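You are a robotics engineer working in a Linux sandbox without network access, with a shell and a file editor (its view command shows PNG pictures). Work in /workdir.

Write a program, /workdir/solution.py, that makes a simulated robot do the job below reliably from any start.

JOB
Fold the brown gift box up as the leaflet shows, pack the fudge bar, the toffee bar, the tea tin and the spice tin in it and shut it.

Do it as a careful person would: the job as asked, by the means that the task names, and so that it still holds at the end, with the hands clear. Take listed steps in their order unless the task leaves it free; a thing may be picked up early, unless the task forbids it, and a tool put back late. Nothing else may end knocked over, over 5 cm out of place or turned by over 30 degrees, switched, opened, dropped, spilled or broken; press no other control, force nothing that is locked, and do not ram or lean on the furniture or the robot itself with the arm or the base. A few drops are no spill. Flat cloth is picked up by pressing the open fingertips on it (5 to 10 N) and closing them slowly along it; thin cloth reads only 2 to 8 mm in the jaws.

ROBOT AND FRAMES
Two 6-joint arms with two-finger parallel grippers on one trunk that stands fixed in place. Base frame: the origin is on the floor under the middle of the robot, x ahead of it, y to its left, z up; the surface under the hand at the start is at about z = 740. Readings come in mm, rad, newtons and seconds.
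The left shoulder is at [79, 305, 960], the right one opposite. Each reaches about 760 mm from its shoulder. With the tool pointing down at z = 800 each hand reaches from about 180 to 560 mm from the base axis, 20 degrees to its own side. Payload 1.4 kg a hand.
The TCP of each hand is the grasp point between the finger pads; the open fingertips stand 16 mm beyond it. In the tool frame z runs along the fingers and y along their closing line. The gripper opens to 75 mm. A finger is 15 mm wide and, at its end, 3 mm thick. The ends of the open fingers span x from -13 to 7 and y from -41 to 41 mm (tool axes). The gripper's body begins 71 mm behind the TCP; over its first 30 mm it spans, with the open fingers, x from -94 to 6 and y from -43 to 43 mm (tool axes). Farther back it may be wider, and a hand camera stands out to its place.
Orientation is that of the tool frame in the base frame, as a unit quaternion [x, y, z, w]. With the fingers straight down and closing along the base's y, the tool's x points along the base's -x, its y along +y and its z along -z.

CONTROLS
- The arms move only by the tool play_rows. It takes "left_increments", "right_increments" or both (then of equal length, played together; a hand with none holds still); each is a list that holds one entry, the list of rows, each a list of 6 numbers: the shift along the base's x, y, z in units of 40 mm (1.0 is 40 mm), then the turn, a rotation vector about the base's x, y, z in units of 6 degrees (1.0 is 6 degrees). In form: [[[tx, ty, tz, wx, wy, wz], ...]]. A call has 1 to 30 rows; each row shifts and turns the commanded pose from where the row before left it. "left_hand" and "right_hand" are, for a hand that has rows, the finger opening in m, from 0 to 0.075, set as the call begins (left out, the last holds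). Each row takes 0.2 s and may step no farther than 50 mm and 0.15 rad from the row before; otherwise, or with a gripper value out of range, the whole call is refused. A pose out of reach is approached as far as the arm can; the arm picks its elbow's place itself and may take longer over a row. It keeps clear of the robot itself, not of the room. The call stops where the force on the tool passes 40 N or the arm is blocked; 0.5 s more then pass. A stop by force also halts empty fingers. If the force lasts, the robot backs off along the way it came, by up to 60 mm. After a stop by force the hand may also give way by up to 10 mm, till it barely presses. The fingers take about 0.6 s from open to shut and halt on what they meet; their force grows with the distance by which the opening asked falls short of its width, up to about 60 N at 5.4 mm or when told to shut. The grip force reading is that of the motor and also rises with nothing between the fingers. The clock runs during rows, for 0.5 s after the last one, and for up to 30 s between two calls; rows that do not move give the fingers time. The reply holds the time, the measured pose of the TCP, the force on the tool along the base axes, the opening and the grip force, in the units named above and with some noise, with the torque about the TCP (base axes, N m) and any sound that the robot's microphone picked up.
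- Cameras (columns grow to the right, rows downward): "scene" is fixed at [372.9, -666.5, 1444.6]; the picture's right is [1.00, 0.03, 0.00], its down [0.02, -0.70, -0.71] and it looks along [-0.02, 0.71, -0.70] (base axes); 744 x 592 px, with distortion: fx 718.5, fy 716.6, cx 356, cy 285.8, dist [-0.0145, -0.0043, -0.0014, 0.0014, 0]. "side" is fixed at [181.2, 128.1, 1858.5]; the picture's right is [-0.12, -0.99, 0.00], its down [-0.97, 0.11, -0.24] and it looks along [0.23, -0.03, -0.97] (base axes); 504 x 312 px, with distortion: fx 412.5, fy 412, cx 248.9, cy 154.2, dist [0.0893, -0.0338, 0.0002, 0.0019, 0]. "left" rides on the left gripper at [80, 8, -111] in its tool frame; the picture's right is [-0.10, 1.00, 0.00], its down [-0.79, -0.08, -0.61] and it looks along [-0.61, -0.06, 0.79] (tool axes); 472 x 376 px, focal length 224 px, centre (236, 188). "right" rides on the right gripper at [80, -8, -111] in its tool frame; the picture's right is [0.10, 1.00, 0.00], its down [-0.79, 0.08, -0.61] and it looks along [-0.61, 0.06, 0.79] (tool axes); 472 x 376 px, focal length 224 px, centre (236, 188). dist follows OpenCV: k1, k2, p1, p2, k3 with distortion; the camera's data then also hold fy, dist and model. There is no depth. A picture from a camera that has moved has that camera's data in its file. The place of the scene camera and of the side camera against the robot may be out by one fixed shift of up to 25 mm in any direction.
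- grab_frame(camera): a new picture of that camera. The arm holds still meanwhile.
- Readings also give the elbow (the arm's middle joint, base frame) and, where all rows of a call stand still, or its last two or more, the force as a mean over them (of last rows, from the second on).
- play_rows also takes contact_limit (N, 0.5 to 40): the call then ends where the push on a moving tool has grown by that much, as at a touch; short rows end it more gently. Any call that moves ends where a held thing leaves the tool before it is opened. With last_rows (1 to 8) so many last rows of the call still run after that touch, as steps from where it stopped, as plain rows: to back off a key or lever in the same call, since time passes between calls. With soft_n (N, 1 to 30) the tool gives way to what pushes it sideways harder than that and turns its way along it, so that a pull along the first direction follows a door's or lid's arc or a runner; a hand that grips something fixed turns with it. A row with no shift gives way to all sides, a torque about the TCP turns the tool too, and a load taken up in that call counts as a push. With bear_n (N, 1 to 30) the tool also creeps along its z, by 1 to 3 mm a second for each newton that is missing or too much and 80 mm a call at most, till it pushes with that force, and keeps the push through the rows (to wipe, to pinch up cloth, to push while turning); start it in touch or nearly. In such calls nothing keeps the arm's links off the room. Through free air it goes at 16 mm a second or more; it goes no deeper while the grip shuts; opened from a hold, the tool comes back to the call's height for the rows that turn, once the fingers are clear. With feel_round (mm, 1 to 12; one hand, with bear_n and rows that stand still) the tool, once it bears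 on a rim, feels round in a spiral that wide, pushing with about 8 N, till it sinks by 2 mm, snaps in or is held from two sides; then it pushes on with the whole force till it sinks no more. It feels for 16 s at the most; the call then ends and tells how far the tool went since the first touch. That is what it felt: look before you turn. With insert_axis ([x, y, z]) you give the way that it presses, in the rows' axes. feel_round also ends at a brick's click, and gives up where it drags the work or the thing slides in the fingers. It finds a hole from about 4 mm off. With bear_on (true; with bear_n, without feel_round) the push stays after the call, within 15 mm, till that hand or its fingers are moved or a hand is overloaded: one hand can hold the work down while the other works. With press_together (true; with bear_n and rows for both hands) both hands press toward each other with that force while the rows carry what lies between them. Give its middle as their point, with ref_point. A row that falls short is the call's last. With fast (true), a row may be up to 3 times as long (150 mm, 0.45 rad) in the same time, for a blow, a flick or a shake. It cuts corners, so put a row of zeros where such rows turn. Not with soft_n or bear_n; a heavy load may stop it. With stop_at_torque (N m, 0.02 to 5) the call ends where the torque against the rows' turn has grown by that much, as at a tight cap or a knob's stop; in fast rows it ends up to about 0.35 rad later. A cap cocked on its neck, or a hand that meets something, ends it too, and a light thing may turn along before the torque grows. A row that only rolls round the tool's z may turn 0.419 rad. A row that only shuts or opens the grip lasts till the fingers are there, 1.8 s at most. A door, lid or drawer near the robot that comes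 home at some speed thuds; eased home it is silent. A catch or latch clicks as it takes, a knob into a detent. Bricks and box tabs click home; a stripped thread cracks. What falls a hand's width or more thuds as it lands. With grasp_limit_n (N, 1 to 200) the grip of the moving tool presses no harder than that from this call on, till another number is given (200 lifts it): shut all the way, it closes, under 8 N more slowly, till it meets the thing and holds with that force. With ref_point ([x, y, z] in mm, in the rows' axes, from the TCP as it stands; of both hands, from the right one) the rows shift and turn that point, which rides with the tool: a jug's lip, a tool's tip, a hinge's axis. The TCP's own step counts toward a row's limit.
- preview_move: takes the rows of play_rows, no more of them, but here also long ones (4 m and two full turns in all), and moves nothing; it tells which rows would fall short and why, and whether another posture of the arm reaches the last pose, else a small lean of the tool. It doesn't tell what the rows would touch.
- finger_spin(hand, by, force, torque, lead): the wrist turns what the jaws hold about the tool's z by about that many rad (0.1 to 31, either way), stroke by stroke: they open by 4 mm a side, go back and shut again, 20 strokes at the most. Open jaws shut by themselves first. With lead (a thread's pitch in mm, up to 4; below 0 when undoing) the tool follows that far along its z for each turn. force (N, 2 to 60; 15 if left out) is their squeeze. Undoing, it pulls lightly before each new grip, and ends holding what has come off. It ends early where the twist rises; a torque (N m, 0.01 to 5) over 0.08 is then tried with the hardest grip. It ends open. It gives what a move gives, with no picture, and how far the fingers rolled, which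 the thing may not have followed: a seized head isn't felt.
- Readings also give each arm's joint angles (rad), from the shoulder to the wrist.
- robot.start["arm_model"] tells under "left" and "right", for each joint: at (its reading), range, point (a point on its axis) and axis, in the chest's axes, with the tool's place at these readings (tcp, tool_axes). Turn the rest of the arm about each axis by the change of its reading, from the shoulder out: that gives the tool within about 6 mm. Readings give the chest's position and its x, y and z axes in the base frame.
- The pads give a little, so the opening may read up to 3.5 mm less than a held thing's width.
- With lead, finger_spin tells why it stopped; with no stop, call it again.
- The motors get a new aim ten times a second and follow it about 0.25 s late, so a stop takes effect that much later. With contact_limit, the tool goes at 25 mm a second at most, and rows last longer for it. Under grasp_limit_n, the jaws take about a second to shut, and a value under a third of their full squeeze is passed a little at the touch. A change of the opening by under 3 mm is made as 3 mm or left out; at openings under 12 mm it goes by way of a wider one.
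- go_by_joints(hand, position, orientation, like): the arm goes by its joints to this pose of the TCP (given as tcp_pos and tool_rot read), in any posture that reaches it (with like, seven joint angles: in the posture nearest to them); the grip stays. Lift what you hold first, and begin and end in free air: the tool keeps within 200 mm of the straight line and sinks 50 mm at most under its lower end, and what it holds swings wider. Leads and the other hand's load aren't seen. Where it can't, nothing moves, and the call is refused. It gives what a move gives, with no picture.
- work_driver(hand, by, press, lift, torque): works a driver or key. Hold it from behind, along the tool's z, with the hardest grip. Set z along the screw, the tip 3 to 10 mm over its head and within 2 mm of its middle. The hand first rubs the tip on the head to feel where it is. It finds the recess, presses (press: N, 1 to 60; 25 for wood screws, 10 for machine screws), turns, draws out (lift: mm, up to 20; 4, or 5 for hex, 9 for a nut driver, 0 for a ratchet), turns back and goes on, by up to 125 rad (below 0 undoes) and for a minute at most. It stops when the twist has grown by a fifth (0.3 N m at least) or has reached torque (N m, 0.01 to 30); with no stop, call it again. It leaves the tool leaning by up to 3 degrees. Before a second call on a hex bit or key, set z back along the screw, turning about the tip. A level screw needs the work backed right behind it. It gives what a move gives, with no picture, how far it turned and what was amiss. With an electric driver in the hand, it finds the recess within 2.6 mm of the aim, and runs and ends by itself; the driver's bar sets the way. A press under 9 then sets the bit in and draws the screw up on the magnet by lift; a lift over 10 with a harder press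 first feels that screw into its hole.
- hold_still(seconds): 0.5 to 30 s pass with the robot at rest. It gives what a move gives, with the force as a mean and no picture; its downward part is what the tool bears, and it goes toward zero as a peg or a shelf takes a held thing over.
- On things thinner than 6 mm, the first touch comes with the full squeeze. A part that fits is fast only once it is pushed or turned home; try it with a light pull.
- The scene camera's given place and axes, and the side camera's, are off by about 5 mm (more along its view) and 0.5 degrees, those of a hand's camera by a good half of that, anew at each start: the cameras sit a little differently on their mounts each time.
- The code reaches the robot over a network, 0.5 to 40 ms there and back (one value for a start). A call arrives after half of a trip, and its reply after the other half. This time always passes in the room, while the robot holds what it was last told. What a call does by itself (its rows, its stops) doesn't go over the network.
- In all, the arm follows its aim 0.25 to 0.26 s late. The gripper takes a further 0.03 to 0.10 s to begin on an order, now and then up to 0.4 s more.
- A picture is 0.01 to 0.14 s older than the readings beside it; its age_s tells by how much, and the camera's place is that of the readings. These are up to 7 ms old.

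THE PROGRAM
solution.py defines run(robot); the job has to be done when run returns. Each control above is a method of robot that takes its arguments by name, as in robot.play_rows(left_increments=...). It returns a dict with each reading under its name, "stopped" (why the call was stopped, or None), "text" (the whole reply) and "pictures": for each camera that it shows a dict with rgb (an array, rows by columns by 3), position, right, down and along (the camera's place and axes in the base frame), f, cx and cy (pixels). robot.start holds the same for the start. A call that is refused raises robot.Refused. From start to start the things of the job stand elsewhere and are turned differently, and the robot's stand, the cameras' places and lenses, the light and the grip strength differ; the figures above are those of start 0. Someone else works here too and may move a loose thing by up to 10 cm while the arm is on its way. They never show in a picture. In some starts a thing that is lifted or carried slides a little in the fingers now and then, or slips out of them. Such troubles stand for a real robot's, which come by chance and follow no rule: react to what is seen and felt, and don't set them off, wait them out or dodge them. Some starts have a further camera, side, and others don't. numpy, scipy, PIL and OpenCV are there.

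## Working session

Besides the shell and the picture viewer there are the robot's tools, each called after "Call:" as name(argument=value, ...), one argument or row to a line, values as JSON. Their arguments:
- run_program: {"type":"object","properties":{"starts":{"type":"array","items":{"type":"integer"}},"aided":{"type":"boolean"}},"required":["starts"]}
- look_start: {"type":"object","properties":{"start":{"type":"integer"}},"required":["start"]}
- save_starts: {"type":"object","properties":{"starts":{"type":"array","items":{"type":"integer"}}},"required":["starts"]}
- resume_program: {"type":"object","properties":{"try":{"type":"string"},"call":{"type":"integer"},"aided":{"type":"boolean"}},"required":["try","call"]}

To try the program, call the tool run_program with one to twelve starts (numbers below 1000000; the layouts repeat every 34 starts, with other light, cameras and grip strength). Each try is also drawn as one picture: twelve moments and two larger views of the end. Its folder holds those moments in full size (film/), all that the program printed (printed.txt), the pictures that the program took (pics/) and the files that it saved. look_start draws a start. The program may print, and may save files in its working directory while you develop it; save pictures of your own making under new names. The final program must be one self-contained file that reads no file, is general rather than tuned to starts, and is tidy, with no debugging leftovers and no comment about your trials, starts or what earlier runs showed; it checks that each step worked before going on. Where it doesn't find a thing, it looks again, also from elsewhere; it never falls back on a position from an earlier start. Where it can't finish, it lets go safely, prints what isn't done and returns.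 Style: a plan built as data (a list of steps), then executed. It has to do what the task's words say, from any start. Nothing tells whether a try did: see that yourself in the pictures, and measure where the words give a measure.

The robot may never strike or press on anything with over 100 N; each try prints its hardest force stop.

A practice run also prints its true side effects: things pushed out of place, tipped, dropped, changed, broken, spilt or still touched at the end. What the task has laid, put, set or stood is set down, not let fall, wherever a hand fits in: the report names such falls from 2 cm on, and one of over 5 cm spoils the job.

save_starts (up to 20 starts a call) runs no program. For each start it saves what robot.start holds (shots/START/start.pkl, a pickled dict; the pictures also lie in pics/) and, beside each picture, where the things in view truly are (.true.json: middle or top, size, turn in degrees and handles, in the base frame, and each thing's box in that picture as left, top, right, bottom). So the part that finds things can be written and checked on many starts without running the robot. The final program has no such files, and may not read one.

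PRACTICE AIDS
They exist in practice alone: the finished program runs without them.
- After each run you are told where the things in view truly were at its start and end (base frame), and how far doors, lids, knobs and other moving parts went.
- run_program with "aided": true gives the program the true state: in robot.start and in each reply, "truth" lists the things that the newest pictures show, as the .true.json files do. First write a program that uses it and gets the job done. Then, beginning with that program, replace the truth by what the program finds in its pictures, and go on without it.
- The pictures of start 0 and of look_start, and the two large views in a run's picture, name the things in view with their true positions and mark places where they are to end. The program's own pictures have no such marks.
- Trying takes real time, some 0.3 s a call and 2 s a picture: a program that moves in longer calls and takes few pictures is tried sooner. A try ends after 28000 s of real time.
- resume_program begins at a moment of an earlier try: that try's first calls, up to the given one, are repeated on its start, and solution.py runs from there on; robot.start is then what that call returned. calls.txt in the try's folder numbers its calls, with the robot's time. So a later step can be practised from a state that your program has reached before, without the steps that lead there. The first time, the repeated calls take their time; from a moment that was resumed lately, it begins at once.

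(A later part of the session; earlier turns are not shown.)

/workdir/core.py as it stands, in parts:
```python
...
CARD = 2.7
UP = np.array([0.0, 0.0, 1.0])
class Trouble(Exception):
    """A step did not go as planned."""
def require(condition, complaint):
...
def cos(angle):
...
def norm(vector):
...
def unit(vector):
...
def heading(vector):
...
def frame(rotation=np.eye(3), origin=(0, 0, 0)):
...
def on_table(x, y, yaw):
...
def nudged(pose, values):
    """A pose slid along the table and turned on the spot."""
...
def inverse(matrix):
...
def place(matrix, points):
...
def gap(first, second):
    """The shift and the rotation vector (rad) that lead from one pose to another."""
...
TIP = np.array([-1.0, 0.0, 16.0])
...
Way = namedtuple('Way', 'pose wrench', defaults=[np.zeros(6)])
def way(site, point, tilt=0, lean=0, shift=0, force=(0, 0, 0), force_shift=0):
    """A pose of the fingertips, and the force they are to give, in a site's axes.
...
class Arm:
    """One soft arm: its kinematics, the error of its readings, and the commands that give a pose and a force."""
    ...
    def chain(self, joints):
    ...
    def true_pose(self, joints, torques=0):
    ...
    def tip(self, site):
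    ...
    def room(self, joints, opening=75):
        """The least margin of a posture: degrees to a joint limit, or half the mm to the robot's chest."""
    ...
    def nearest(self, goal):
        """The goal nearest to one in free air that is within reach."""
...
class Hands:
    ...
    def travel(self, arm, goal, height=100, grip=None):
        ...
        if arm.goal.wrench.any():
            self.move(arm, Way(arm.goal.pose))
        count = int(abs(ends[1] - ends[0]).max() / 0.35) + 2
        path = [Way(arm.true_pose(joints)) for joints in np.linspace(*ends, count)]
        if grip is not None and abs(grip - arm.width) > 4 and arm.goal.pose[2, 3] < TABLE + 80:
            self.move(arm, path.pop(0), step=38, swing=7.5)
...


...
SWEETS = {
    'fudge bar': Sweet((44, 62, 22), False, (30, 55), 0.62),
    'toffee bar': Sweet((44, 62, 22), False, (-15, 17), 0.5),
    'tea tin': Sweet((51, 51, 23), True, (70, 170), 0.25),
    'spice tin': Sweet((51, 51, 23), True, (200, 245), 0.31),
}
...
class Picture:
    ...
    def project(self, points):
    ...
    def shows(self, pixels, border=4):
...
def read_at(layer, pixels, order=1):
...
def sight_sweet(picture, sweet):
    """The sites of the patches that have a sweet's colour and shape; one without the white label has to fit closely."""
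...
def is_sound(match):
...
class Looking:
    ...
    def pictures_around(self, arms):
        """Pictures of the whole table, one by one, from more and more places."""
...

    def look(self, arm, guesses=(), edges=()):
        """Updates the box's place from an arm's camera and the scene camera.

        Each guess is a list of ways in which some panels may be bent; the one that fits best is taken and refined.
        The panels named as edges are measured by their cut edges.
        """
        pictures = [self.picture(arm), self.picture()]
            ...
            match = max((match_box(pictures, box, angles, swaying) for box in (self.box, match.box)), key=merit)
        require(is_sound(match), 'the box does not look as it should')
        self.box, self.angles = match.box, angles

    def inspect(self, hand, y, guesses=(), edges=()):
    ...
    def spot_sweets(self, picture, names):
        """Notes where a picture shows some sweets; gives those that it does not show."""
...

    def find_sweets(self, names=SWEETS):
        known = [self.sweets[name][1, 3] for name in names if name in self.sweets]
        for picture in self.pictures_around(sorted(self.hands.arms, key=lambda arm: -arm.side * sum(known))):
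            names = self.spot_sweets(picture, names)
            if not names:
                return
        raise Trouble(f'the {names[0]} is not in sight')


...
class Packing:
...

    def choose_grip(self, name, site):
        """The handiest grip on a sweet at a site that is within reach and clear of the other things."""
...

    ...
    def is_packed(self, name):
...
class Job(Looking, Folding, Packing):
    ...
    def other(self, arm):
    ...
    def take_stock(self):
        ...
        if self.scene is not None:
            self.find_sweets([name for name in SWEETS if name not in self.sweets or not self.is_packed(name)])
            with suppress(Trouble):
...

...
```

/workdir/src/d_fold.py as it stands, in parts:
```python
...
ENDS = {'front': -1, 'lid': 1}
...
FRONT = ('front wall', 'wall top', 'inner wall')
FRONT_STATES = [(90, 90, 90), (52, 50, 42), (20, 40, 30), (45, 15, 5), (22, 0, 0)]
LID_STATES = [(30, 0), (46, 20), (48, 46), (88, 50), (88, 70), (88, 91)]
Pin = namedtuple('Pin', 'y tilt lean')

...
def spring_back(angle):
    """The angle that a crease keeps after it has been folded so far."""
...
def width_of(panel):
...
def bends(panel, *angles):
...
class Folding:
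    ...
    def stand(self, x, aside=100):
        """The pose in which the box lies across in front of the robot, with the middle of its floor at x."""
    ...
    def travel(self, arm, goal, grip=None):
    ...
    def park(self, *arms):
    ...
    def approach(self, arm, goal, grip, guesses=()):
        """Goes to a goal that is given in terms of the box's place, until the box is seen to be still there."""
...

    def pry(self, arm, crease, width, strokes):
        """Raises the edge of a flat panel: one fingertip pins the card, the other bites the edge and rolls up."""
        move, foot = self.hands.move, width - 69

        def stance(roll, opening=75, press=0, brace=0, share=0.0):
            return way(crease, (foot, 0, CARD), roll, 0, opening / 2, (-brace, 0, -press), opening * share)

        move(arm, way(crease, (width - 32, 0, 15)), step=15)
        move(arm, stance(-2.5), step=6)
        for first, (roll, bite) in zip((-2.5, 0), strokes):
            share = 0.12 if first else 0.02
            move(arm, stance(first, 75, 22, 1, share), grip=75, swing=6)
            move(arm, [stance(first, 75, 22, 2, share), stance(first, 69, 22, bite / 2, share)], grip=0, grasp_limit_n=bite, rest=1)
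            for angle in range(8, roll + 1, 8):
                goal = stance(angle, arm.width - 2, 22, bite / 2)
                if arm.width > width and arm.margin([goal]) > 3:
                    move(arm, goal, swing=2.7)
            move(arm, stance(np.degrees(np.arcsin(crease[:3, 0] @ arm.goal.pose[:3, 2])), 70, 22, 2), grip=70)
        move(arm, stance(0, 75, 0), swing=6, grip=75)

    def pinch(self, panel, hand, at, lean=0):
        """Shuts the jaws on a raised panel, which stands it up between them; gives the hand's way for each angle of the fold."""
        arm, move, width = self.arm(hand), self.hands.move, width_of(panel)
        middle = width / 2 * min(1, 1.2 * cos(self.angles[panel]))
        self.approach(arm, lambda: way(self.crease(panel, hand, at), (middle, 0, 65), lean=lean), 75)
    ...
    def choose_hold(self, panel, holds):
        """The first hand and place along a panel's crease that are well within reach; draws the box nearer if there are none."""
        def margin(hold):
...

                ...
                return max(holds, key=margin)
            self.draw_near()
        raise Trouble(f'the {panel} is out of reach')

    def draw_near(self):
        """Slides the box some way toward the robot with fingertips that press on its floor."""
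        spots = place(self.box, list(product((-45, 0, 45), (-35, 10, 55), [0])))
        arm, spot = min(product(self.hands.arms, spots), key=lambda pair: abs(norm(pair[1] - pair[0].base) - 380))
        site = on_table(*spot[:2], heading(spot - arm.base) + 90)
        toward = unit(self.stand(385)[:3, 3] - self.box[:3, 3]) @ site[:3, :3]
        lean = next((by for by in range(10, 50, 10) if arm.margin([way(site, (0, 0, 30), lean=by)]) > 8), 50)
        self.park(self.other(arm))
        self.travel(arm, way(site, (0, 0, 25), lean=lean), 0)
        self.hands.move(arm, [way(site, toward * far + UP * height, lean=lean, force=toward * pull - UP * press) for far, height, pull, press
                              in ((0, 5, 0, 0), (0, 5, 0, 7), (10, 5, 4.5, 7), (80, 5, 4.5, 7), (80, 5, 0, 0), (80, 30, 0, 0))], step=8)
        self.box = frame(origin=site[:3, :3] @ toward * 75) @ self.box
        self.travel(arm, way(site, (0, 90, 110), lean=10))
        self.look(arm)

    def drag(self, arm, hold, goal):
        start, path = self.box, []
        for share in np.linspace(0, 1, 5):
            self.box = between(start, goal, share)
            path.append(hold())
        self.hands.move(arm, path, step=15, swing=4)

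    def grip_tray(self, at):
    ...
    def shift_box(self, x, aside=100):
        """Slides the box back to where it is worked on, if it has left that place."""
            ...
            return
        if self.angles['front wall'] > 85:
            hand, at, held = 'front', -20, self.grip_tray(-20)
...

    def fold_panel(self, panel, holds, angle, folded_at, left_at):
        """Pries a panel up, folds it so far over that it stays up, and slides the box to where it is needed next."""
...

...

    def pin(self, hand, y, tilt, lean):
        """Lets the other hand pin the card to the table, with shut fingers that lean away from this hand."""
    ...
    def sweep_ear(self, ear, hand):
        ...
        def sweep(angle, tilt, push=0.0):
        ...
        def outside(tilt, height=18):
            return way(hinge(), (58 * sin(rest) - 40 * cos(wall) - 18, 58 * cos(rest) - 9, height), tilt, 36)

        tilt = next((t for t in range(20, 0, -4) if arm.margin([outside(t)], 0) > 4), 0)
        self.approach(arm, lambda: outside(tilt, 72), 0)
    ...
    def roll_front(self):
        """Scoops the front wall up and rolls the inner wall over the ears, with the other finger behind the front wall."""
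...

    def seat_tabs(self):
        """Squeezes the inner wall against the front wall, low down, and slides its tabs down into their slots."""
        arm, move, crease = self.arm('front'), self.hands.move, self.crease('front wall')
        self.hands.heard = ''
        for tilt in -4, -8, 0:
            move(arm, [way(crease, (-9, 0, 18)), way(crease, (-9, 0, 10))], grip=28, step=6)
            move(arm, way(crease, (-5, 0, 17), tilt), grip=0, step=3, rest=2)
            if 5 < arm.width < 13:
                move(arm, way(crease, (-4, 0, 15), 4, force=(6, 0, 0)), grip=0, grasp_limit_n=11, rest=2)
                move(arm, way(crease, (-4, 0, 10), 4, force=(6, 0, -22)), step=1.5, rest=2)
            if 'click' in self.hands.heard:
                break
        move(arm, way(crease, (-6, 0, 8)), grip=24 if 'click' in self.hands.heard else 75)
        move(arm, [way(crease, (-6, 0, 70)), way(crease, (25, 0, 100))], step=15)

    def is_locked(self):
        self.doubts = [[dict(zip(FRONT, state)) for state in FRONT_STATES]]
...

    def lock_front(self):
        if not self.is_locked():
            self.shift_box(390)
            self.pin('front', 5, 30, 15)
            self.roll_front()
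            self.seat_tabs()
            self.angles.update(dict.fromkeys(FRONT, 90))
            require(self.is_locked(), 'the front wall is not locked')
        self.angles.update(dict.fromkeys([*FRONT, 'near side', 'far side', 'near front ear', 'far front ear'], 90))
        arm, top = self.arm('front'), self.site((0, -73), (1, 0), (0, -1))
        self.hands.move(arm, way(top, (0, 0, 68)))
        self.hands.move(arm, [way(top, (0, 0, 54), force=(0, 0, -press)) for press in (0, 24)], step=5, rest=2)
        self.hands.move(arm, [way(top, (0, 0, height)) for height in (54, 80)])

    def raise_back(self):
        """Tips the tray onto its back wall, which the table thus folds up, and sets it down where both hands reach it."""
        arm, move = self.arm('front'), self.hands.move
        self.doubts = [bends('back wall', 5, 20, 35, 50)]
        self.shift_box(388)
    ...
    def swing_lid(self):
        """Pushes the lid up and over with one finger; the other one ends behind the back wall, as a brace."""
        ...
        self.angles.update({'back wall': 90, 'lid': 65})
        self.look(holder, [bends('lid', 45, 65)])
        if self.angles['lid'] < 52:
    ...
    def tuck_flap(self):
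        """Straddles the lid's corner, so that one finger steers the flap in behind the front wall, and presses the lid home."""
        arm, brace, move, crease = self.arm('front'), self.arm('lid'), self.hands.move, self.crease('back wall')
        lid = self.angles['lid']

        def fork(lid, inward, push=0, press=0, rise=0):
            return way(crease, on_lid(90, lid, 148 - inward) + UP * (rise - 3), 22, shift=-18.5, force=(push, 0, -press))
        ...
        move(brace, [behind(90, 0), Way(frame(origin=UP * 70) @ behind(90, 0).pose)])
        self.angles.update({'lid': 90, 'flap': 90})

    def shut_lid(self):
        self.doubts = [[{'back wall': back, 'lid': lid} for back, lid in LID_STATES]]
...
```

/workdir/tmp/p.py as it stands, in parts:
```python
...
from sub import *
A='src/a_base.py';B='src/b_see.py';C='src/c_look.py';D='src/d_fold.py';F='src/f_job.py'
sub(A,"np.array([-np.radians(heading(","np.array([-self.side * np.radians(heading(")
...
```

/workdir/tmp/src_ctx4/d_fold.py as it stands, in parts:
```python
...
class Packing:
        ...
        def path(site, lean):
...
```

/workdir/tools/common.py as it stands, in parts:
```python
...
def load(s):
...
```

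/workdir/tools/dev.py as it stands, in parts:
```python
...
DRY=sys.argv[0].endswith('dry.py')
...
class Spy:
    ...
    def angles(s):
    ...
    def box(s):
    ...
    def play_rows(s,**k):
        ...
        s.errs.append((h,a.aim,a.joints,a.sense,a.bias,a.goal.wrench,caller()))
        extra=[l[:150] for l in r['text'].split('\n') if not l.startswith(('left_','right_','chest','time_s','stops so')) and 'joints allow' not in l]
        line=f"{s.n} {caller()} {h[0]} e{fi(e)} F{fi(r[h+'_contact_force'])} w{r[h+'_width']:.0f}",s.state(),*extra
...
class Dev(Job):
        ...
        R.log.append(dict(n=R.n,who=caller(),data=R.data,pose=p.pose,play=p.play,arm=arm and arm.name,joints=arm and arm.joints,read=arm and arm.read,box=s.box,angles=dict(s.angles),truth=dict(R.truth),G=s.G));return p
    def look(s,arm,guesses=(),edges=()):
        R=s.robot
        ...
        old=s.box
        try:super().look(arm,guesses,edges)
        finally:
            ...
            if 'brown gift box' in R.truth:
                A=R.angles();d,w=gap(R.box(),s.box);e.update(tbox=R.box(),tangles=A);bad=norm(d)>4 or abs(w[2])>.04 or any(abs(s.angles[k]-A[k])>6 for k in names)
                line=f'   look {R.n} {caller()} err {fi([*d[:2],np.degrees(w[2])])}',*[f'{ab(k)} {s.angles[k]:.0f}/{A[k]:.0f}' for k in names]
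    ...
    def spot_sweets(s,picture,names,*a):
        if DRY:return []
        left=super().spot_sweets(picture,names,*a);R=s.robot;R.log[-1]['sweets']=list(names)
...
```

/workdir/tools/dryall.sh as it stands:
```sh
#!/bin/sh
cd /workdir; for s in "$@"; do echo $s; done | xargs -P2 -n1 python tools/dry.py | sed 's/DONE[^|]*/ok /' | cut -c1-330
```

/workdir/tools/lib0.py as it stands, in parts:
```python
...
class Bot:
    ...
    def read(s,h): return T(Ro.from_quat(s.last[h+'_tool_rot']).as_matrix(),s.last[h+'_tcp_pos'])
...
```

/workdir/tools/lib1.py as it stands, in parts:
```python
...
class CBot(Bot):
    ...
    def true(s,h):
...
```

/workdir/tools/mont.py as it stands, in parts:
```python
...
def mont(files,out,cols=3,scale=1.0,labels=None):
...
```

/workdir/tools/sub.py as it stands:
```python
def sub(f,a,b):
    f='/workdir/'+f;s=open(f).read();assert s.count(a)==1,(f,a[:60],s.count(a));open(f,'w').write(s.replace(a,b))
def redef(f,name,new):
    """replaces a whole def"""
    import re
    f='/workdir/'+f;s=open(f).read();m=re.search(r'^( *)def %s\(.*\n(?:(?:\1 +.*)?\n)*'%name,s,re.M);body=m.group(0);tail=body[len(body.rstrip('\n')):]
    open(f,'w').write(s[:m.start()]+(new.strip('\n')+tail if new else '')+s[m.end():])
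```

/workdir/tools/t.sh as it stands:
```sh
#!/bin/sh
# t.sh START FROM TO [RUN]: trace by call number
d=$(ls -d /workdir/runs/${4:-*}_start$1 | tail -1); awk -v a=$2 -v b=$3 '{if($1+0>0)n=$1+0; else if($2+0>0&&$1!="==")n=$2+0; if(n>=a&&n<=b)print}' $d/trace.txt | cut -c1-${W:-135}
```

```bash
cd /workdir; grep -h -E "^(22|321) " runs/051_start38/trace.txt; sh tools/t.sh 38 315 330 | cut -c1-110| sed -E 's/:[0-9]+<\w+//'| tr '\n' '|'; echo; sh tools/t.sh 51 65 104 | grep -v -E "let_go|park|spot" | cut -c1-110 | sed -E 's/:[0-9]+<\w+//' | tr '\n' '|'; echo;  sh tools/t.sh 51 444 453 | cut -c1-110 | sed -E 's/:[0-9]+<\w+//' | tr '\n' '|'; echo; sh tools/t.sh 49 39 91 | grep -v -E "let_go|park" | cut -c1-110 | sed -E 's/:[0-9]+<\w+//' | tr '\n' '|'; echo; sh tools/t.sh 55 298 304 | cut -c1-110; grep -h -A1 "click" runs/05*/trace.txt | grep "seat_tab:1108\|seat_tab:1079" | cut -c18-50 | tr '\n' '|'
```

```text
22 circle_b:703 r e-106,-36,-5 F1,5,3 w75  right hand out of reach, approached as far as the arm can: row 6 (row 6: the arm would meet the robot's body; short by 8.0 mm and 0.07 rad)
321 sweep_ea:1030 l e6,1,12 F-7,0,2 w0  the left forearm leant on something, up to 8 N
315 pin:983 l e0,0,1 F2,-1,1 w0 |316 pin:985 r e-2,1,1 F1,0,2 w0 |317 pin:986 r e0,4,2 F0,0,17 w0 |318 approach l e-2,0,-6 F-10,-2,0 w0 |   look 320 approach err 3,1,-1|321 sweep_ea:1030 l e6,1,12 F-7,0,2 w0  the left forearm leant on something, up to 8 N|322 sweep_ea:1031 l e-1,3,-1 F-6,1,2 w0 fs:82 ffe:170|323 sweep_ea:1032 l e0,1,0 F-5,-1,1 w0 ffe:88|324 approach l e-2,2,1 F-1,1,2 w0 |   look 326 approach err -2,0,-1|327 sweep_ea:1030 l e-2,1,-2 F-1,2,3 w0 |328 sweep_ea:1031 l e-2,0,-1 F3,3,-2 w0 ns:82 nfe:169|329 sweep_ea:1032 l e-3,-2,0 F5,-2,-3 w0 nfe:88|330 park r e3,5,6 F1,0,-2 w0 |
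66 draw_nea:904 l e-2,1,0 F0,1,2 w0 |67 draw_nea:905 l e-2,0,-2 F0,0,-2 w0 B:(388,142,-34,0)|68 draw_nea:908 l e-3,1,1 F3,-2,0 w0 |   look 70 draw_nea:909 err 0,0,0|71 draw_nea:904 l e0,-1,-1 F0,1,2 w0 |72 draw_nea:905 l e0,1,-2 F0,1,-1 w0 B:(384,83,-38,0)|73 draw_nea:908 l e0,0,2 F3,-2,0 w0 |   look 75 draw_nea:909 err 0,0,1|76 draw_nea:904 l e0,0,-2 F-2,2,1 w0 |77 draw_nea:905 l e-2,0,-2 F-1,0,-3 w0 B:(385,140,-35,0)|78 draw_nea:908 l e-2,1,0 F2,-2,-1 w0 |   look 80 draw_nea:909 err -1,0,0|81 draw_nea:904 l e0,1,-1 F1,0,2 w0 |82 draw_nea:905 l e-1,1,-1 F0,0,-2 w0 B:(385,79,-39,0)|83 draw_nea:908 l e0,1,0 F3,-2,1 w0 |   look 85 draw_nea:909 err 1,0,0|!! 85 fold the near side up: the near side is out of reach|93 inspect l e-1,0,-2 F-3,2,-1 w0 |   look 95 inspect err 3,1,0 ns -1/0|96 approach l e-2,2,-2 F0,0,2 w75 |   look 98 approach err 3,1,0|99 pry:853 l e0,0,-3 F-1,0,2 w75 |100 pry:854 l e-2,0,0 F-2,-1,10 w74 |101 pry:857 l e-3,-1,-2 F-2,0,25 w74 |102 pry:858 l e-1,-2,1 F-8,6,24 w66 |103 pry:862 l e-4,1,1 F-8,5,21 w65 ns:16|104 pry:862 l e-6,2,2 F-4,5,20 w64 ns:26|
444 inspect r e-1,1,-2 F4,4,0 w0 |   look 446 inspect err 3,-1,1 fw 59/61 nw 62/61|447 pin:983 r e1,-3,0 F3,0,-1 w0 |448 pin:985 l e-2,-1,0 F0,1,3 w0 |449 pin:986 l e-1,-2,0 F1,-1,16 w0 |450 approach r e1,-2,1 F-5,-2,1 w0 |   look 452 approach err 3,-1,1|!! 452 square the wings: the box does not look as it should|453 let_go:1355 l e-2,1,1 F2,0,-1 w0 |
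   spot 39 fud -3,-3 tof 5,-1 tea -3,-1 spi 5,2|   grip spice tin 479,-273 right 315 10|40 hover:1259 r e-1,0,0 F1,0,1 w75 tof:(386,-149,751,0) spi:(473,-274,751,0)|   spot 41 spi 5,1|42 carry:1274 r e0,0,1 F-3,-1,1 w75 |43 carry:1275 r e-1,0,-1 F1,0,1 w75 |44 carry:1276 r e-3,0,-3 F0,0,1 w50 |45 carry:1280 r e0,-2,-2 F3,-1,-2 w50 spi:(424,-399,786,0)|46 carry:1281 r e-1,-2,2 F0,1,5 w50 spi:(423,-399,751,0)|47 carry:1283 r e-1,-2,2 F0,0,0 w61 |48 carry:1284 r e-2,-1,0 F0,0,-3 w61 |49 carry:1285 r e-1,-1,1 F-1,1,0 w75 |   spot 50 spi 7,-3|   grip toffee bar 392,-150 right 0 10|51 hover:1259 r e1,0,0 F0,0,2 w75 |   spot 52 tof 5,-2|53 carry:1274 r e-1,-1,0 F0,1,2 w75 tof:(382,-88,751,0)|54 carry:1275 r e-1,-2,-1 F-3,-1,2 w75 tof:(380,-72,751,0)|55 carry:1276 r e-2,-3,-3 F-1,1,2 w0 |!! 55 make room: the toffee bar is not between the fingers|   spot 62 fud -3,-3 tof 4,0 tea -3,-1 spi -|63 pictures:665 l e0,-1,0 F-3,-2,-2 w0 |   spot 64 spi -|65 pictures:665 l e2,-1,0 F-2,0,0 w0 |   spot 66 spi -|67 pictures:665 l e0,0,0 F-6,4,-2 w0 |   spot 68 spi -|69 pictures:665 l e-1,0,-1 F-3,-3,-2 w0 |   spot 70 spi -|71 pictures:665 l e-1,-1,0 F4,1,1 w0 |   spot 72 spi -|74 pictures:665 r e2,-1,-1 F-1,1,-1 w0 |   spot 75 spi 9,-2|76 inspect r e0,2,1 F6,4,2 w0 |   look 78 inspect err 2,-1,0|   spot 80 fud -3,-3 tof 4,0 tea -3,-1 spi -|   grip toffee bar 384,-73 right 180 10|81 hover:1259 r e-3,-3,-3 F-3,-2,1 w75 |   spot 82 tof 2,-1|83 carry:1274 r e-1,-3,-2 F-1,-2,2 w75 |84 carry:1275 r e-2,-3,-1 F1,0,2 w75 |85 carry:1276 r e-4,-3,-5 F-3,-1,2 w42 tof:(377,-74,751,0)|86 carry:1280 r e1,-1,-1 F-2,2,-1 w42 tof:(385,-518,780,0)|87 carry:1281 r e-1,1,10 F0,1,7 w42 tof:(383,-517,751,0)|88 carry:1283 r e-1,1,11 F-1,0,0 w53 |89 carry:1284 r e0,0,-1 F0,0,-2 w53 |90 carry:1285 r e0,-1,0 F1,-1,-1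 w75 |   spot 91 tof 8,-3|== 2 make room 38-91 t170|
298 roll_fro:1094 l e-2,7,-1 F-2,-1,3 w50 wt:97 iw:59 ns:90
299 seat_tab:1101 l e-1,-2,7 F-1,2,5 w28 iw:54
300 seat_tab:1102 l e-1,1,1 F2,2,2 w12 wt:71 iw:104
301 seat_tab:1104 l e0,5,4 F-3,-1,2 w10 iw:110
302 seat_tab:1105 l e2,4,-7 F1,-3,17 w10 wt:81 iw:100 heard: click, click
303 seat_tab:1108 l e-2,11,-6 F-5,0,2 w19  stopped in row 2 (left hand): the force on the tool passed its limi
 r e-5,-2,-2 F4,1,-2 w24 | l e-1,1,0 F2,-1,-2 w24 | l e-2,1,-2 F3,-2,-2 w24 | r e-4,-1,-3 F3,1,-2 w24 | l e-4,3,-3 F6,-2,-2 w24 | l e-2,11,-6 F-5,0,2 w19  stopped| r e-3,-4,-4 F1,0,-2 w24 |
```

```bash
cd /workdir; ls runs/051_start38/film | head -20 | tr '\n' ' '; python - <<'E'
import sys,pickle;sys.path[:0]=['tools','.']
from core import *
from mont import mont
L=pickle.load(open('runs/051_start38/log.pkl','rb'))['log']
ims=[cv2.resize(e['data']['rgb'][...,::-1],(472,376)) for e in L if e['n'] in(319,320)]
print([ (k,v['centre'],v.get('size'),v['yaw']) for k,v in L[-1]['truth'].items() if 'now' not in v and k not in SWEETS and 'centre' in v])
L=pickle.load(open('runs/051_start51/log.pkl','rb'))['log']
ims+=[cv2.resize(e['data']['rgb'][...,::-1],(472,376)) for e in L if e['n'] in(451,452)]
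mont(ims,'tmp/m.png',2)
E
```

```text
00_0s.png 01_149s.png 02_258s.png 03_384s.png 04_511s.png 05_613s.png 06_662s.png 07_731s.png 08_796s.png 09_890s.png 10_946s.png 11_1001s.png [('brown gift box', [382.0, 27.0, 741.0], [168.0, 158.0, 3.0], 180.0), ('box leaflet', [682.0, 109.0, 873.0], [420.0, 193.0, 265.0], -86.0), ('spool of twine', [810.0, 650.0, 770.0], [60.0, 60.0, 60.0], -14.0)]
```

View /workdir/tmp/m.png

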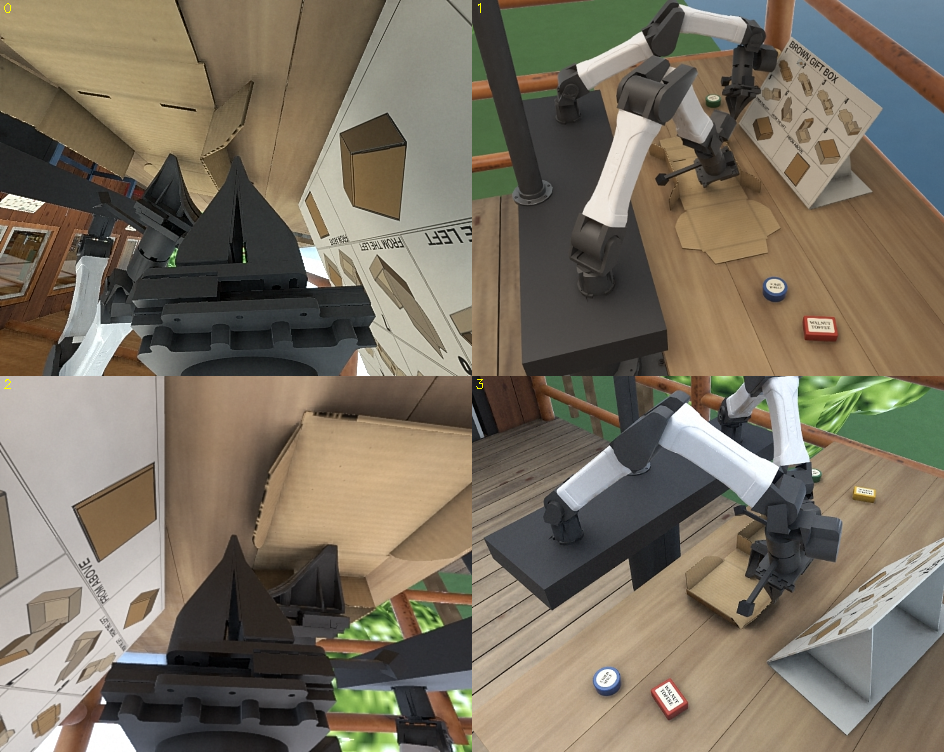

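```bash
cd /workdir; cat > tools/leaf.py <<'E'
import sys,pickle,json,glob;sys.path[:0]=['/workdir/tools','/workdir']
from core import *
def leaflet(s):
    for f in glob.glob(f'/workdir/shots/{s%34}/pics/*.true.json'):
        J=json.load(open(f));J=J if isinstance(J,list) else J.get('things',J.get('truth'))
        for t in J:
            if 'leaflet' in t['name']:return t
if __name__=='__main__':
  if len(sys.argv)<2:print(sorted((int(t['centre'][0]),int(t['centre'][1]),int(t['yaw']),s) for s in range(34) for t in [leaflet(s)])[:12])
  S=pickle.load(open('/workdir/shots/0/start.pkl','rb'));A={n:Arm(n,S) for n in('left','right')}
  for r in sys.argv[1:]:
    t=leaflet(int(r.split('start')[1]));F=inverse(on_table(*t['centre'][:2],t['yaw']+90));out=[]
    for k,(h,aim,j,*_,who) in enumerate(pickle.load(open(f'/workdir/runs/{r}/log.pkl','rb'))['errs']):
        P,ax,pts=A[h].chain(j);q=place(F,[pts[3],pts[4],*place(P,[TIP,(80,0,-111),(-94,43,-71),(-94,-43,-71)])])
        d=-(q[:,0]+96.5-q[:,2]*96.5/265)*.94;out.append((min(d-(70,70,5,25,0,0)),who,d.round().astype(int).tolist(),int(q[1,2])))
    print(r,*[(int(o[0]),*o[1:]) for o in sorted(out)[:9]],sep='\n')
E
python tools/leaf.py; python tools/leaf.py 051_start38; python - <<'E'
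import sys,pickle;sys.path[:0]=['tools','.']
from core import *
S=pickle.load(open('shots/0/start.pkl','rb'));a=Arm('left',S);P,ax,p=a.chain(a.ahead);print(place(inverse(P),p[3:]).round(),(ax[3:]@P[:3,:3]).round(1))
E
```

```text
[[ -44.   -0. -240.]
 [ -83.   -2. -166.]
 [ -44.   -0. -131.]] [[-0.1  1.  -0. ]
 [-1.  -0.1  0. ]
 [ 0.   0.  -1. ]]Traceback (most recent call last):
  File "/workdir/tools/leaf.py", line 9, in <module>
    if len(sys.argv)<2:print(sorted((int(t['centre'][0]),int(t['centre'][1]),int(t['yaw']),s) for s in range(34) for t in [leaflet(s)])[:12])
                             ~~~~~~^^^^^^^^^^^^^^^^^^^^^^^^^^^^^^^^^^^^^^^^^^^^^^^^^^^^^^^^^^^^^^^^^^^^^^^^^^^^^^^^^^^^^^^^^^^^^^^^^^^^
  File "/workdir/tools/leaf.py", line 9, in <genexpr>
    if len(sys.argv)<2:print(sorted((int(t['centre'][0]),int(t['centre'][1]),int(t['yaw']),s) for s in range(34) for t in [leaflet(s)])[:12])
                                         ~^^^^^^^^^^
TypeError: 'NoneType' object is not subscriptable
Traceback (most recent call last):
  File "/workdir/tools/leaf.py", line 12, in <module>
    t=leaflet(int(r.split('start')[1]));F=inverse(on_table(*t['centre'][:2],t['yaw']+90));out=[]
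                                                            ~^^^^^^^^^^
TypeError: 'NoneType' object is not subscriptable
```

```bash
cd /workdir; ls shots/4 shots/4/* | head -20 | tr '\n' ' '; grep -n "true" tools/common.py | head -3
```

```text
shots/4/start.pkl  shots/4: pics start.pkl  shots/4/pics: 000_left.json 000_left.png 000_left.true.json 000_right.json 000_right.png 000_right.true.json 000_scene.json 000_scene.png 000_scene.true.json 000_side.json 000_side.png 000_side.true.json 5:    for f in glob.glob(f'/workdir/shots/{s}/pics/*.true.json'):
```

```bash
cd /workdir; grep -l leaflet shots/*/pics/*.true.json | cut -d/ -f2 | sort -u | wc -l; python - <<'E'
import pickle,glob
out={}
for f in sorted(glob.glob('runs/05*/log.pkl')):
    L=pickle.load(open(f,'rb'))['log'];t=L[-1]['truth'].get('box leaflet');out[int(f.split('start')[1].split('/')[0])%34]=t
    b=L[0]['truth'].get('brown gift box',{}).get('centre')
    print(f[5:-8],t['centre'][:2],t['yaw'],b and b[:2],[(k,v['centre'][:2]) for k,v in L[-1]['truth'].items() if 'now' not in v and 'centre' in v and not any(w in k for w in('bar','tin','box'))])
pickle.dump(out,open('tmp/leaf.pkl','wb'))
E
python - <<'E'
import re
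s=open('/workdir/tools/leaf.py').read()
a=s.index('def leaflet');b=s.index("if __name__")
s=s[:a]+"def leaflet(s):return pickle.load(open('/workdir/tmp/leaf.pkl','rb'))[s%34]\n"+s[b:]
open('/workdir/tools/leaf.py','w').write(s)
E
python tools/leaf.py 051_start38
```

```text
0Traceback (most recent call last):
  File "<stdin>", line 6, in <module>
TypeError: 'NoneType' object is not subscriptable
Traceback (most recent call last):
  File "/workdir/tools/leaf.py", line 8, in <module>
    t=leaflet(int(r.split('start')[1]));F=inverse(on_table(*t['centre'][:2],t['yaw']+90));out=[]
  File "/workdir/tools/leaf.py", line 3, in leaflet
    def leaflet(s):return pickle.load(open('/workdir/tmp/leaf.pkl','rb'))[s%34]
                                      ~~~~^^^^^^^^^^^^^^^^^^^^^^^^^^^^^^
FileNotFoundError: [Errno 2] No such file or directory: '/workdir/tmp/leaf.pkl'
```

```bash
cd /workdir; python - <<'E'
import sys,pickle;sys.path[:0]=['tools','.']
from core import *
pickle.dump({s:dict(centre=[682,109,873],yaw=-86) for s in range(34)},open('tmp/leaf.pkl','wb'))
o=[]
for s in range(34):
    p=Picture(pickle.load(open(f'shots/{s}/start.pkl','rb'))['pictures']['scene'])
    g=np.stack(np.meshgrid(np.arange(480,900,2),np.arange(-600,600,2),[740]),-1)[:,:,0].astype(float);u=p.project(g)
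    m=np.uint8((read_at(p.warmth,u)<np.median(read_at(p.warmth,u)[:,:30])-.3)&(read_at(p.value,u)>.9*np.median(read_at(p.value,u)[:,:30]))&p.shows(u))
    m=cv2.morphologyEx(cv2.morphologyEx(m,cv2.MORPH_CLOSE,np.ones((5,5))),cv2.MORPH_OPEN,np.ones((61,3)))
    n,l,st,_=cv2.connectedComponentsWithStats(m)
    if n>1:k=1+st[1:,4].argmax();o.append((int(480+2*st[k,0]),s))
print(sorted(o))
E
python tools/leaf.py 051_start38
```

```text
[(648, 33), (658, 20), (668, 10), (668, 17), (670, 26), (672, 31), (696, 0), (700, 6), (716, 8), (722, 30), (724, 7), (724, 24), (744, 13), (776, 1), (778, 15), (778, 21), (780, 25), (782, 18), (788, 3), (800, 19), (802, 2), (810, 22), (822, 12), (826, 16), (840, 23), (848, 9), (850, 29), (866, 14), (866, 27), (868, 28)]
051_start38
(-34, 'sweep_ea:1030', [86, 35, 53, 52, 31, 116], 192)
(-7, 'approach:840<sweep_ea', [110, 62, 87, 84, 59, 145], 226)
(-1, 'carry:1276', [140, 68, 39, 173, 16, 0], 203)
(-1, 'carry:1275', [140, 69, 39, 174, 16, 1], 206)
(5, 'carry:1274', [148, 76, 44, 179, 22, 7], 234)
(14, 'sweep_ea:1030', [154, 84, 66, 86, 140, 57], 206)
(25, 'hover:1259', [167, 95, 63, 198, 42, 26], 266)
(33, 'approach:840<sweep_ea', [173, 104, 90, 109, 161, 78], 246)
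(53, 'circle_b:703', [181, 124, 140, 145, 111, 197], 285)
```

```bash
cd /workdir; cat > tmp/e.py <<'E'
import sys;sys.path.insert(0,'tools')
from sub import *
f='src/d_fold.py'
redef(f,'approach','''    def approach(self, arm, goal, grip):
        """Goes to a goal that is given in terms of the box's place, until the box is seen to be still there."""
        for _ in range(3):
            aim = goal()
            self.travel(arm, arm.nearest(aim), grip)
            self.look(arm, pinned=self.other(arm).goal.wrench.any())
            if norm(gap(aim.pose, goal().pose)[0]) < 20:
                return
        raise Trouble('the box does not stay put')
''')
redef(f,'pry','''    def pry(self, arm, crease, width, strokes):
        """Raises the edge of a flat panel: one fingertip pins the card, the other bites the edge and rolls up."""
        move, foot = self.hands.move, width - 69

        def stance(roll, opening=75, press=0, brace=0, share=0.0):
            return way(crease, (foot, 0, CARD), roll, 0, opening / 2, (-brace, 0, -press), opening * share)

        def stroke(first, roll, bite):
            share = 0.12 if first else 0.02
            move(arm, stance(first, 75, 22, 1, share), grip=75, swing=6)
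            move(arm, [stance(first, 75, 22, 2, share), stance(first, 69, 22, bite / 2, share)], grip=0, grasp_limit_n=bite, rest=1)
            for angle in range(8, roll + 1, 8):
                goal = stance(angle, arm.width - 2, 22, bite / 2)
                if arm.width > width and arm.margin([goal]) > 3:
                    move(arm, goal, swing=2.7)
            move(arm, stance(np.degrees(np.arcsin(crease[:3, 0] @ arm.goal.pose[:3, 2])), 70, 22, 2), grip=70)

        move(arm, way(crease, (width - 32, 0, 15)), step=15)
        move(arm, stance(-2.5), step=6)
        with suppress(Trouble):
            for first, (roll, bite) in zip((-2.5, 0), strokes):
                stroke(first, roll, bite)
        move(arm, stance(0), swing=6, grip=75)
''')
redef(f,'draw_near','''    def draw_near(self):
        """Slides and turns the box some way toward where it is worked on, with fingertips that press on its floor or lid."""
        options = []
        for arm, y, lean in product(self.hands.arms, (-35, 25, 170, 235), (10, 30, 50)):
            spot = place(self.box, (0, y, 0))
            site, shift = on_table(*spot[:2], heading(spot - arm.base) + 90), place(self.stand(400), (0, y, 0)) - spot
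            toward, length = unit(shift) @ site[:3, :3], np.clip(norm(shift), 20, 110)
            stages = ((0, 25, 0, 0), (0, 5, 0, 0), (0, 5, 0, 7), (10, 5, 4.5, 7), (length, 5, 4.5, 7), (length, 5, 0, 0), (length, 30, 0, 0))
            path = [way(site, toward * far + UP * height, lean=lean, force=toward * pull - UP * press) for far, height, pull, press in stages]
            if arm.margin(path, 0) > 4:
                options.append((norm(shift) - lean - norm(spot - arm.base) / 4, arm, path, y, unit(shift) * (length - 15)))
        require(options, 'the box is out of reach')
        _, arm, path, y, shift = max(options, key=lambda option: option[0])
        self.park(self.other(arm))
        self.travel(arm, path[0], 0)
        self.hands.move(arm, path[1:], step=8)
        lever, spot = self.box[:3, 1] * (y - BLANK_MIDDLE), frame(origin=(0, y, 0))
        swing = np.degrees(np.cross(lever, shift)[2] / (lever @ lever + BLANK_RADIUS ** 2))
        self.box = nudged(self.box @ spot, (*shift[:2], swing)) @ inverse(spot)
        self.travel(arm, arm.nearest(Way(frame(origin=UP * 80) @ path[-1].pose)))
        self.look(arm)
''')
sub(f,"Pin = namedtuple","BLANK_MIDDLE, BLANK_RADIUS = 70, 170\nPin = namedtuple")
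redef(f,'fold_panel','''    def gauge(self, panel, hand, at, steep):
        """Measures how far a panel stands up: from above if it may be steep, from further in if it is shallow."""
        arm = self.arm(hand)
        self.park(self.other(arm))
        self.travel(arm, arm.nearest(way(self.crease(panel, hand, at), (-35 if steep else -135, 0, 85))), 75)
        self.look(arm, [bends(panel, 15, 45, 65) if steep else bends(panel, 4, 20)])
        if steep and self.angles[panel] < 38:
            self.gauge(panel, hand, at, False)

    def fold_panel(self, panel, holds, angle, folded_at, left_at):
        """Pries a panel up, folds it so far over that it stays up, and slides the box to where it is needed next."""
        if self.doubts:
            self.gauge(panel, *self.choose_hold(panel, holds), True)
        self.doubts = [bends(panel, 4, 20, 45, 65)]
        for attempt in range(6):
            hand, at = self.choose_hold(panel, holds)
            arm, width = self.arm(hand), width_of(panel)
            self.park(self.other(arm))
            if self.angles[panel] > 17 - attempt:
                break
            self.approach(arm, lambda: way(self.crease(panel, hand, at), (width - 32, 0, 60)), 75)
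            self.pry(arm, self.crease(panel, hand, at), width, [(16, 12), (32, 10)][int(self.angles[panel] > 7):])
            self.gauge(panel, hand, at, False)
        bent = self.pinch(panel, hand, at)
        self.drag(arm, lambda: bent(90, 0), self.stand(folded_at))
        angle = next((by for by in range(angle, 90, -3) if arm.margin([bent(90), bent(by)], 0) > 3), 90)
        self.hands.move(arm, [bent(by) for by in np.linspace(90, angle, 6)], swing=6, rest=1)
        path, self.angles[panel] = [bent(by) for by in np.linspace(angle, 90, 4)], spring_back(angle)
        self.box = self.stand(left_at)
        self.hands.move(arm, [*path, bent(90, 0)], swing=7, step=15)
        self.hands.move(arm, grip=40, rest=2)
        self.gauge(panel, hand, at, True)
        require(self.angles[panel] > spring_back(angle) - 18, f'the {panel} does not stay up')
''')
sub(f,"58 * cos(rest) - 9, height), tilt, 36)","58 * cos(rest) - 9, height), tilt * (side < 0), 36)")
sub(f,"if arm.margin([outside(t)], 0) > 4), 0)","if arm.margin([outside(t), sweep(0, t)], 0) > 4), 0)")
redef(f,'seat_tabs','''    def seat_tabs(self):
        """Squeezes the inner wall against the front wall, low down, and slides its tabs down into their slots."""
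        arm, move, crease = self.arm('front'), self.hands.move, self.crease('front wall')
        for tilt in -4, -8, 0:
            move(arm, [way(crease, (-9, 0, 18)), way(crease, (-9, 0, 10))], grip=28, step=6)
            move(arm, way(crease, (-5, 0, 17), tilt), grip=0, step=3, rest=2)
            if 5 < arm.width < 14:
                move(arm, way(crease, (-4, 0, 15), 4, force=(6, 0, 0)), grip=0, grasp_limit_n=11, rest=2)
                move(arm, way(crease, (-4, 0, 10), 4, force=(6, 0, -22)), step=1.5, rest=2)
                move(arm, way(crease, (-4, 0, 8), 2))
            if self.has_clicked():
                break
        move(arm, way(crease, (-6, 0, 8)), grip=24 if self.has_clicked() else 75)
        move(arm, [way(crease, (-6, 0, 70)), way(crease, (25, 0, 100))], step=15)
''')
redef(f,'is_locked','''    def has_clicked(self):
        return 'click' in self.hands.heard

    def looks_rolled_in(self, y):
        self.inspect('front', y, self.doubts)
        return self.angles['front wall'] > 78 and sum(self.angles[panel] for panel in FRONT) > 235
''')
redef(f,'lock_front','''    def lock_front(self):
        if not (self.has_clicked() or self.doubts and self.looks_rolled_in(-180) and self.looks_rolled_in(-110)):
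            self.doubts = [[dict(zip(FRONT, state)) for state in FRONT_STATES]]
            self.shift_box(390)
            self.pin('front', 5, 30, 15)
            self.roll_front()
            self.seat_tabs()
            require(self.has_clicked(), 'the tabs have not clicked home')
        self.doubts = []
        self.angles.update(dict.fromkeys([*FRONT, 'near side', 'far side', 'near front ear', 'far front ear'], 90))
        self.inspect('front', -110)
        arm, top = self.arm('front'), self.site((0, -73), (1, 0), (0, -1))
        self.hands.move(arm, way(top, (0, 0, 68)))
        self.hands.move(arm, [way(top, (0, 0, 54), force=(0, 0, -press)) for press in (0, 24)], step=5, rest=2)
        height = arm.tip(top)[2]
        self.hands.move(arm, [way(top, (0, 0, 54)), way(top, (0, 0, 80))])
        require(abs(height - 53) < 9, 'the front wall is not pressed home')
''')
sub(f,"if self.angles['front wall'] > 85:","if self.angles['inner wall'] == 90:")
sub(f,"LID_STATES = [(30, 0), (46, 20), (48, 46), (88, 50), (88, 70), (88, 91)]","LID_UP, LID_DOWN = [(30, 0), (46, 20), (48, 46)], [(88, 68), (88, 80), (88, 91)]")
sub(f,"self.look(holder, [bends('lid', 45, 65)])","self.look(holder, [bends('lid', 42, 62)], pinned=True)")
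redef(f,'shut_lid','''    def is_shut(self):
        """Measures the lid, which is down if it hides the sweets. Its green print could pass for the tea tin."""
        arm, names = self.overlook('front', -40), [name for name in SWEETS if name != 'tea tin']
        down = self.angles['flap'] == 90 and self.spot_sweets(self.picture(arm), names) == names
        self.look(arm, [[{'back wall': back, 'lid': lid} for back, lid in (LID_DOWN if down else LID_UP)]])
        return down and self.angles['back wall'] + self.angles['lid'] > 170

    def shut_lid(self):
        if not self.is_shut():
            self.shift_box(385, 30)
            self.swing_lid()
            self.tuck_flap()
            require(self.is_shut(), 'the lid does not stay shut')
''')
sub(f,"""        lid = self.angles['lid']

        def fork""","""        lid, self.angles['flap'] = self.angles['lid'], 90

        def fork""")
sub(f,"self.angles.update({'lid': 90, 'flap': 90})","self.angles['lid'] = 90")
f='src/c_look.py'
sub(f,"def look(self, arm, guesses=(), edges=()):","def look(self, arm, guesses=(), edges=(), pinned=False):")
sub(f,"measured by their cut edges.\n","measured by their cut edges. A pinned box that the hands hide is taken to have stayed put.\n")
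sub(f,"""        require(is_sound(match), 'the box does not look as it should')
        self.box, self.angles = match.box, angles
""","""        require(pinned or is_sound(match), 'the box does not look as it should')
        self.box, self.angles = match.box if is_sound(match) else self.box, angles
""")
redef(f,'inspect','''    def overlook(self, hand, y):
        """Brings a hand over the box's middle line, from where raised panels stand out against the table."""
        arm = self.arm(hand)
        self.park(self.other(arm))
        self.hands.travel(arm, arm.nearest(way(self.site((0, y), (1, 0), (0, ENDS[hand])), (0, 0, 110))), 100, grip=0)
        return arm

    def inspect(self, hand, y, guesses=(), edges=()):
        self.look(self.overlook(hand, y), guesses, edges)
''')
redef(f,'find_sweets','''    def find_sweets(self, names=SWEETS):
        known = [self.sweets[name][1, 3] for name in names if name in self.sweets]
        for picture in self.pictures_around(sorted(self.hands.arms, key=lambda arm: -arm.side * sum(known))):
            names = self.spot_sweets(picture, names)
            if not names:
                return
        raise Trouble(f'the {names[0]} is not in sight')
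''')
f='src/f_job.py'
sub(f,"self.find_sweets([name for name in SWEETS if name not in self.sweets or not self.is_packed(name)])","self.spot_sweets(self.picture(), [name for name in self.sweets if not self.is_packed(name)])")
f='src/a_base.py'
sub(f,"""        path = [Way(arm.true_pose(joints)) for joints in np.linspace(*ends, count)]
""","""        path = [Way(arm.true_pose(joints)) if arm.room(joints) > 1 else arm.nearest(Way(arm.true_pose(joints)))
                for joints in np.linspace(*ends, count)]
""")
f='tools/dev.py'
sub(f,"def look(s,arm,guesses=(),edges=()):","def look(s,arm,guesses=(),edges=(),pinned=False):")
sub(f,"super().look(arm,guesses,edges)","super().look(arm,guesses,edges,pinned)")
sub(f,"bad=norm(d)>4 or abs(w[2])>.04 or any(abs(s.angles[k]-A[k])>6 for k in names)","bad=norm(d)>7 or abs(w[2])>.04 or any(abs(s.angles[k]-A[k])>7 for k in names)")
sub(f,"if DRY:return []","if DRY:return list(names) if s.angles['flap']==90 else []")
sub(f,"and 'joints allow' not in l]","and 'joints allow' not in l and l.strip()!='heard: click, click']")
E
python tmp/e.py && sh tools/build.sh; export OMP_NUM_THREADS=1; sh tools/dryall.sh 15 21 4 26 17 29 28| tail; python - <<'E'
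import sys,pickle,glob;sys.path[:0]=['tools','.']
from core import *
for f in sorted(glob.glob('runs/05[01]*/log.pkl')):
    o=[]
    for e in pickle.load(open(f,'rb'))['log']:
        if e['arm'] and 'shut_lid' in e['who']:
            p=Picture(e['data']);p.pose=e['pose'];o.append('%d:'%e['truth']['lid']['now']+''.join(n[:2] for n in SWEETS if sight_sweet(p,SWEETS[n])))
    print(f[5:-8],*o)
E
```

```text
15 | !! 201 lock the front wall: the tabs have not clicked home | !! 237 lock the front wall: the tabs have not clicked home | !! 273 lock the front wall: the tabs have not clicked home | !! 309 lock the front wall: the tabs have not clicked home | 536
21 | !! 203 lock the front wall: the tabs have not clicked home | !! 239 lock the front wall: the tabs have not clicked home | !! 275 lock the front wall: the tabs have not clicked home | !! 311 lock the front wall: the tabs have not clicked home | 540
4 | !! 194 lock the front wall: the tabs have not clicked home | !! 230 lock the front wall: the tabs have not clicked home | !! 266 lock the front wall: the tabs have not clicked home | !! 302 lock the front wall: the tabs have not clicked home | 527
26 | !! 194 lock the front wall: the tabs have not clicked home | !! 230 lock the front wall: the tabs have not clicked home | !! 266 lock the front wall: the tabs have not clicked home | !! 302 lock the front wall: the tabs have not clicked home | 527
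29 | !! 199 lock the front wall: the tabs have not clicked home | !! 235 lock the front wall: the tabs have not clicked home | !! 271 lock the front wall: the tabs have not clicked home | !! 307 lock the front wall: the tabs have not clicked home | 530
17 | !! 206 lock the front wall: the tabs have not clicked home | !! 242 lock the front wall: the tabs have not clicked home | !! 278 lock the front wall: the tabs have not clicked home | !! 314 lock the front wall: the tabs have not clicked home | 546
28 | !! 197 lock the front wall: the tabs have not clicked home | !! 233 lock the front wall: the tabs have not clicked home | !! 269 lock the front wall: the tabs have not clicked home | !! 305 lock the front wall: the tabs have not clicked home | 520
050_start13
050_start23
050_start32
050_start6
051_start38
051_start49
051_start51
051_start55
051_start60
051_start62
```

```bash
cd /workdir; python - <<'E'
import sys;sys.path.insert(0,'tools')
from sub import *
sub('tools/dev.py',"    def choose_grip(","    def seat_tabs(s):\n        if DRY:s.hands.heard='click'\n        super().seat_tabs()\n    def choose_grip(")
E
export OMP_NUM_THREADS=1; sh tools/dryall.sh 26 29| tail; python - <<'E'
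import sys,pickle,glob;sys.path[:0]=['tools','.']
from core import *
for f in sorted(glob.glob('runs/05[01]*/log.pkl')):
    o=[];L=pickle.load(open(f,'rb'))['log']
    for e,n in zip(L,L[1:]):
        if e['arm'] and "'back wall': 30" in str(n.get('guesses')):
            p=Picture(e['data']);p.pose=e['pose'];o.append('%d:'%e['truth']['lid']['now']+''.join(n[:2] for n in SWEETS if sight_sweet(p,SWEETS[n])))
    print(f[5:-8],*o)
E
sed -n 219,250p src/b_see.py
```

```text
29 | !! 196 lock the front wall: the front wall is not pressed home | !! 208 lock the front wall: the front wall is not pressed home | !! 220 lock the front wall: the front wall is not pressed home | !! 232 lock the front wall: the front wall is not pressed home | 382
26 | !! 191 lock the front wall: the front wall is not pressed home | !! 203 lock the front wall: the front wall is not pressed home | !! 215 lock the front wall: the front wall is not pressed home | !! 227 lock the front wall: the front wall is not pressed home | 380
050_start13 0:futotesp 91:
050_start23 0:futotesp 91:
050_start32 0:futotesp 91:
050_start6 0:futotesp 20:futotesp 68:
051_start38 0:futotesp 91:sp
051_start49 0:futotesp 91:
051_start51 0:futotesp 91:
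051_start55 0:futotesp 91:
051_start60
051_start62 0:futotesp 91: 91: 91: 94: 94: 94: 94:

def patches_of(picture, sweet):
    """The outlines of the patches of a sweet's colour, for several limits of saturation."""
    tinted = ((picture.hue - sweet.hues[0]) % 360 < np.ptp(sweet.hues)) & (picture.value > 20)
    for limit in sweet.saturation + np.linspace(-0.1, 0.1, 5):
        mask = cv2.morphologyEx(np.uint8(tinted & (picture.saturation > limit)), cv2.MORPH_CLOSE, np.ones((3, 3)))
        yield from (outline[:, 0] for outline in cv2.findContours(mask, cv2.RETR_LIST, cv2.CHAIN_APPROX_NONE)[0] if len(outline) > 40)


def sight_sweet(picture, sweet):
    """The sites of the patches that have a sweet's colour and shape; one without the white label has to fit closely."""
    turns, corners, found = np.arange(0, 360, 10), corners_of(sweet), []
    ways, label = np.array([cos(turns), sin(turns)]), list(product(range(-12, 13, 4), range(-12, 13, 4), sweet.size[2:]))
    pale = picture.value * (1 - picture.saturation)
    for outline in patches_of(picture, sweet):
        ray = picture.pose[:3, :3] @ (*(outline.mean(0) - picture.middle) / picture.focal, 1)
        depth = (picture.pose[2, 3] - TABLE - 12) / max(-ray[2], 0.01)
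        spot, scale, extent = picture.pose[:3, 3] + ray * depth, depth / picture.focal[0], (outline @ ways).max(0) + 0.3
        if not (140 < spot[0] < 820 and abs(spot[1]) < 720 and 35 < np.ptp(outline, 0).max() * scale < 120):
            continue

        def errors(values):
            return ((picture.project(place(on_table(*values), corners)) @ ways).max(0) - extent) * scale

        fits = [least_squares(errors, (*spot[:2], yaw), loss='soft_l1', max_nfev=15) for yaw in (10, 70, 130)[2 * sweet.round:]]
        best = min(fits, key=lambda fit: fit.cost)
        top = picture.project(place(on_table(*best.x), label))
        white = (read_at(picture.saturation, top) < 0.33) & (read_at(pale, top) > 1.5 * np.percentile(read_at(pale, outline), 40))
        found.append(Sighting(on_table(*best.x), abs(best.fun).mean() + 6 * (white.mean() < 0.4)))
    return sorted((sighting for sighting in found if sighting.misfit < 7.5), key=lambda sighting: sighting.misfit)
```

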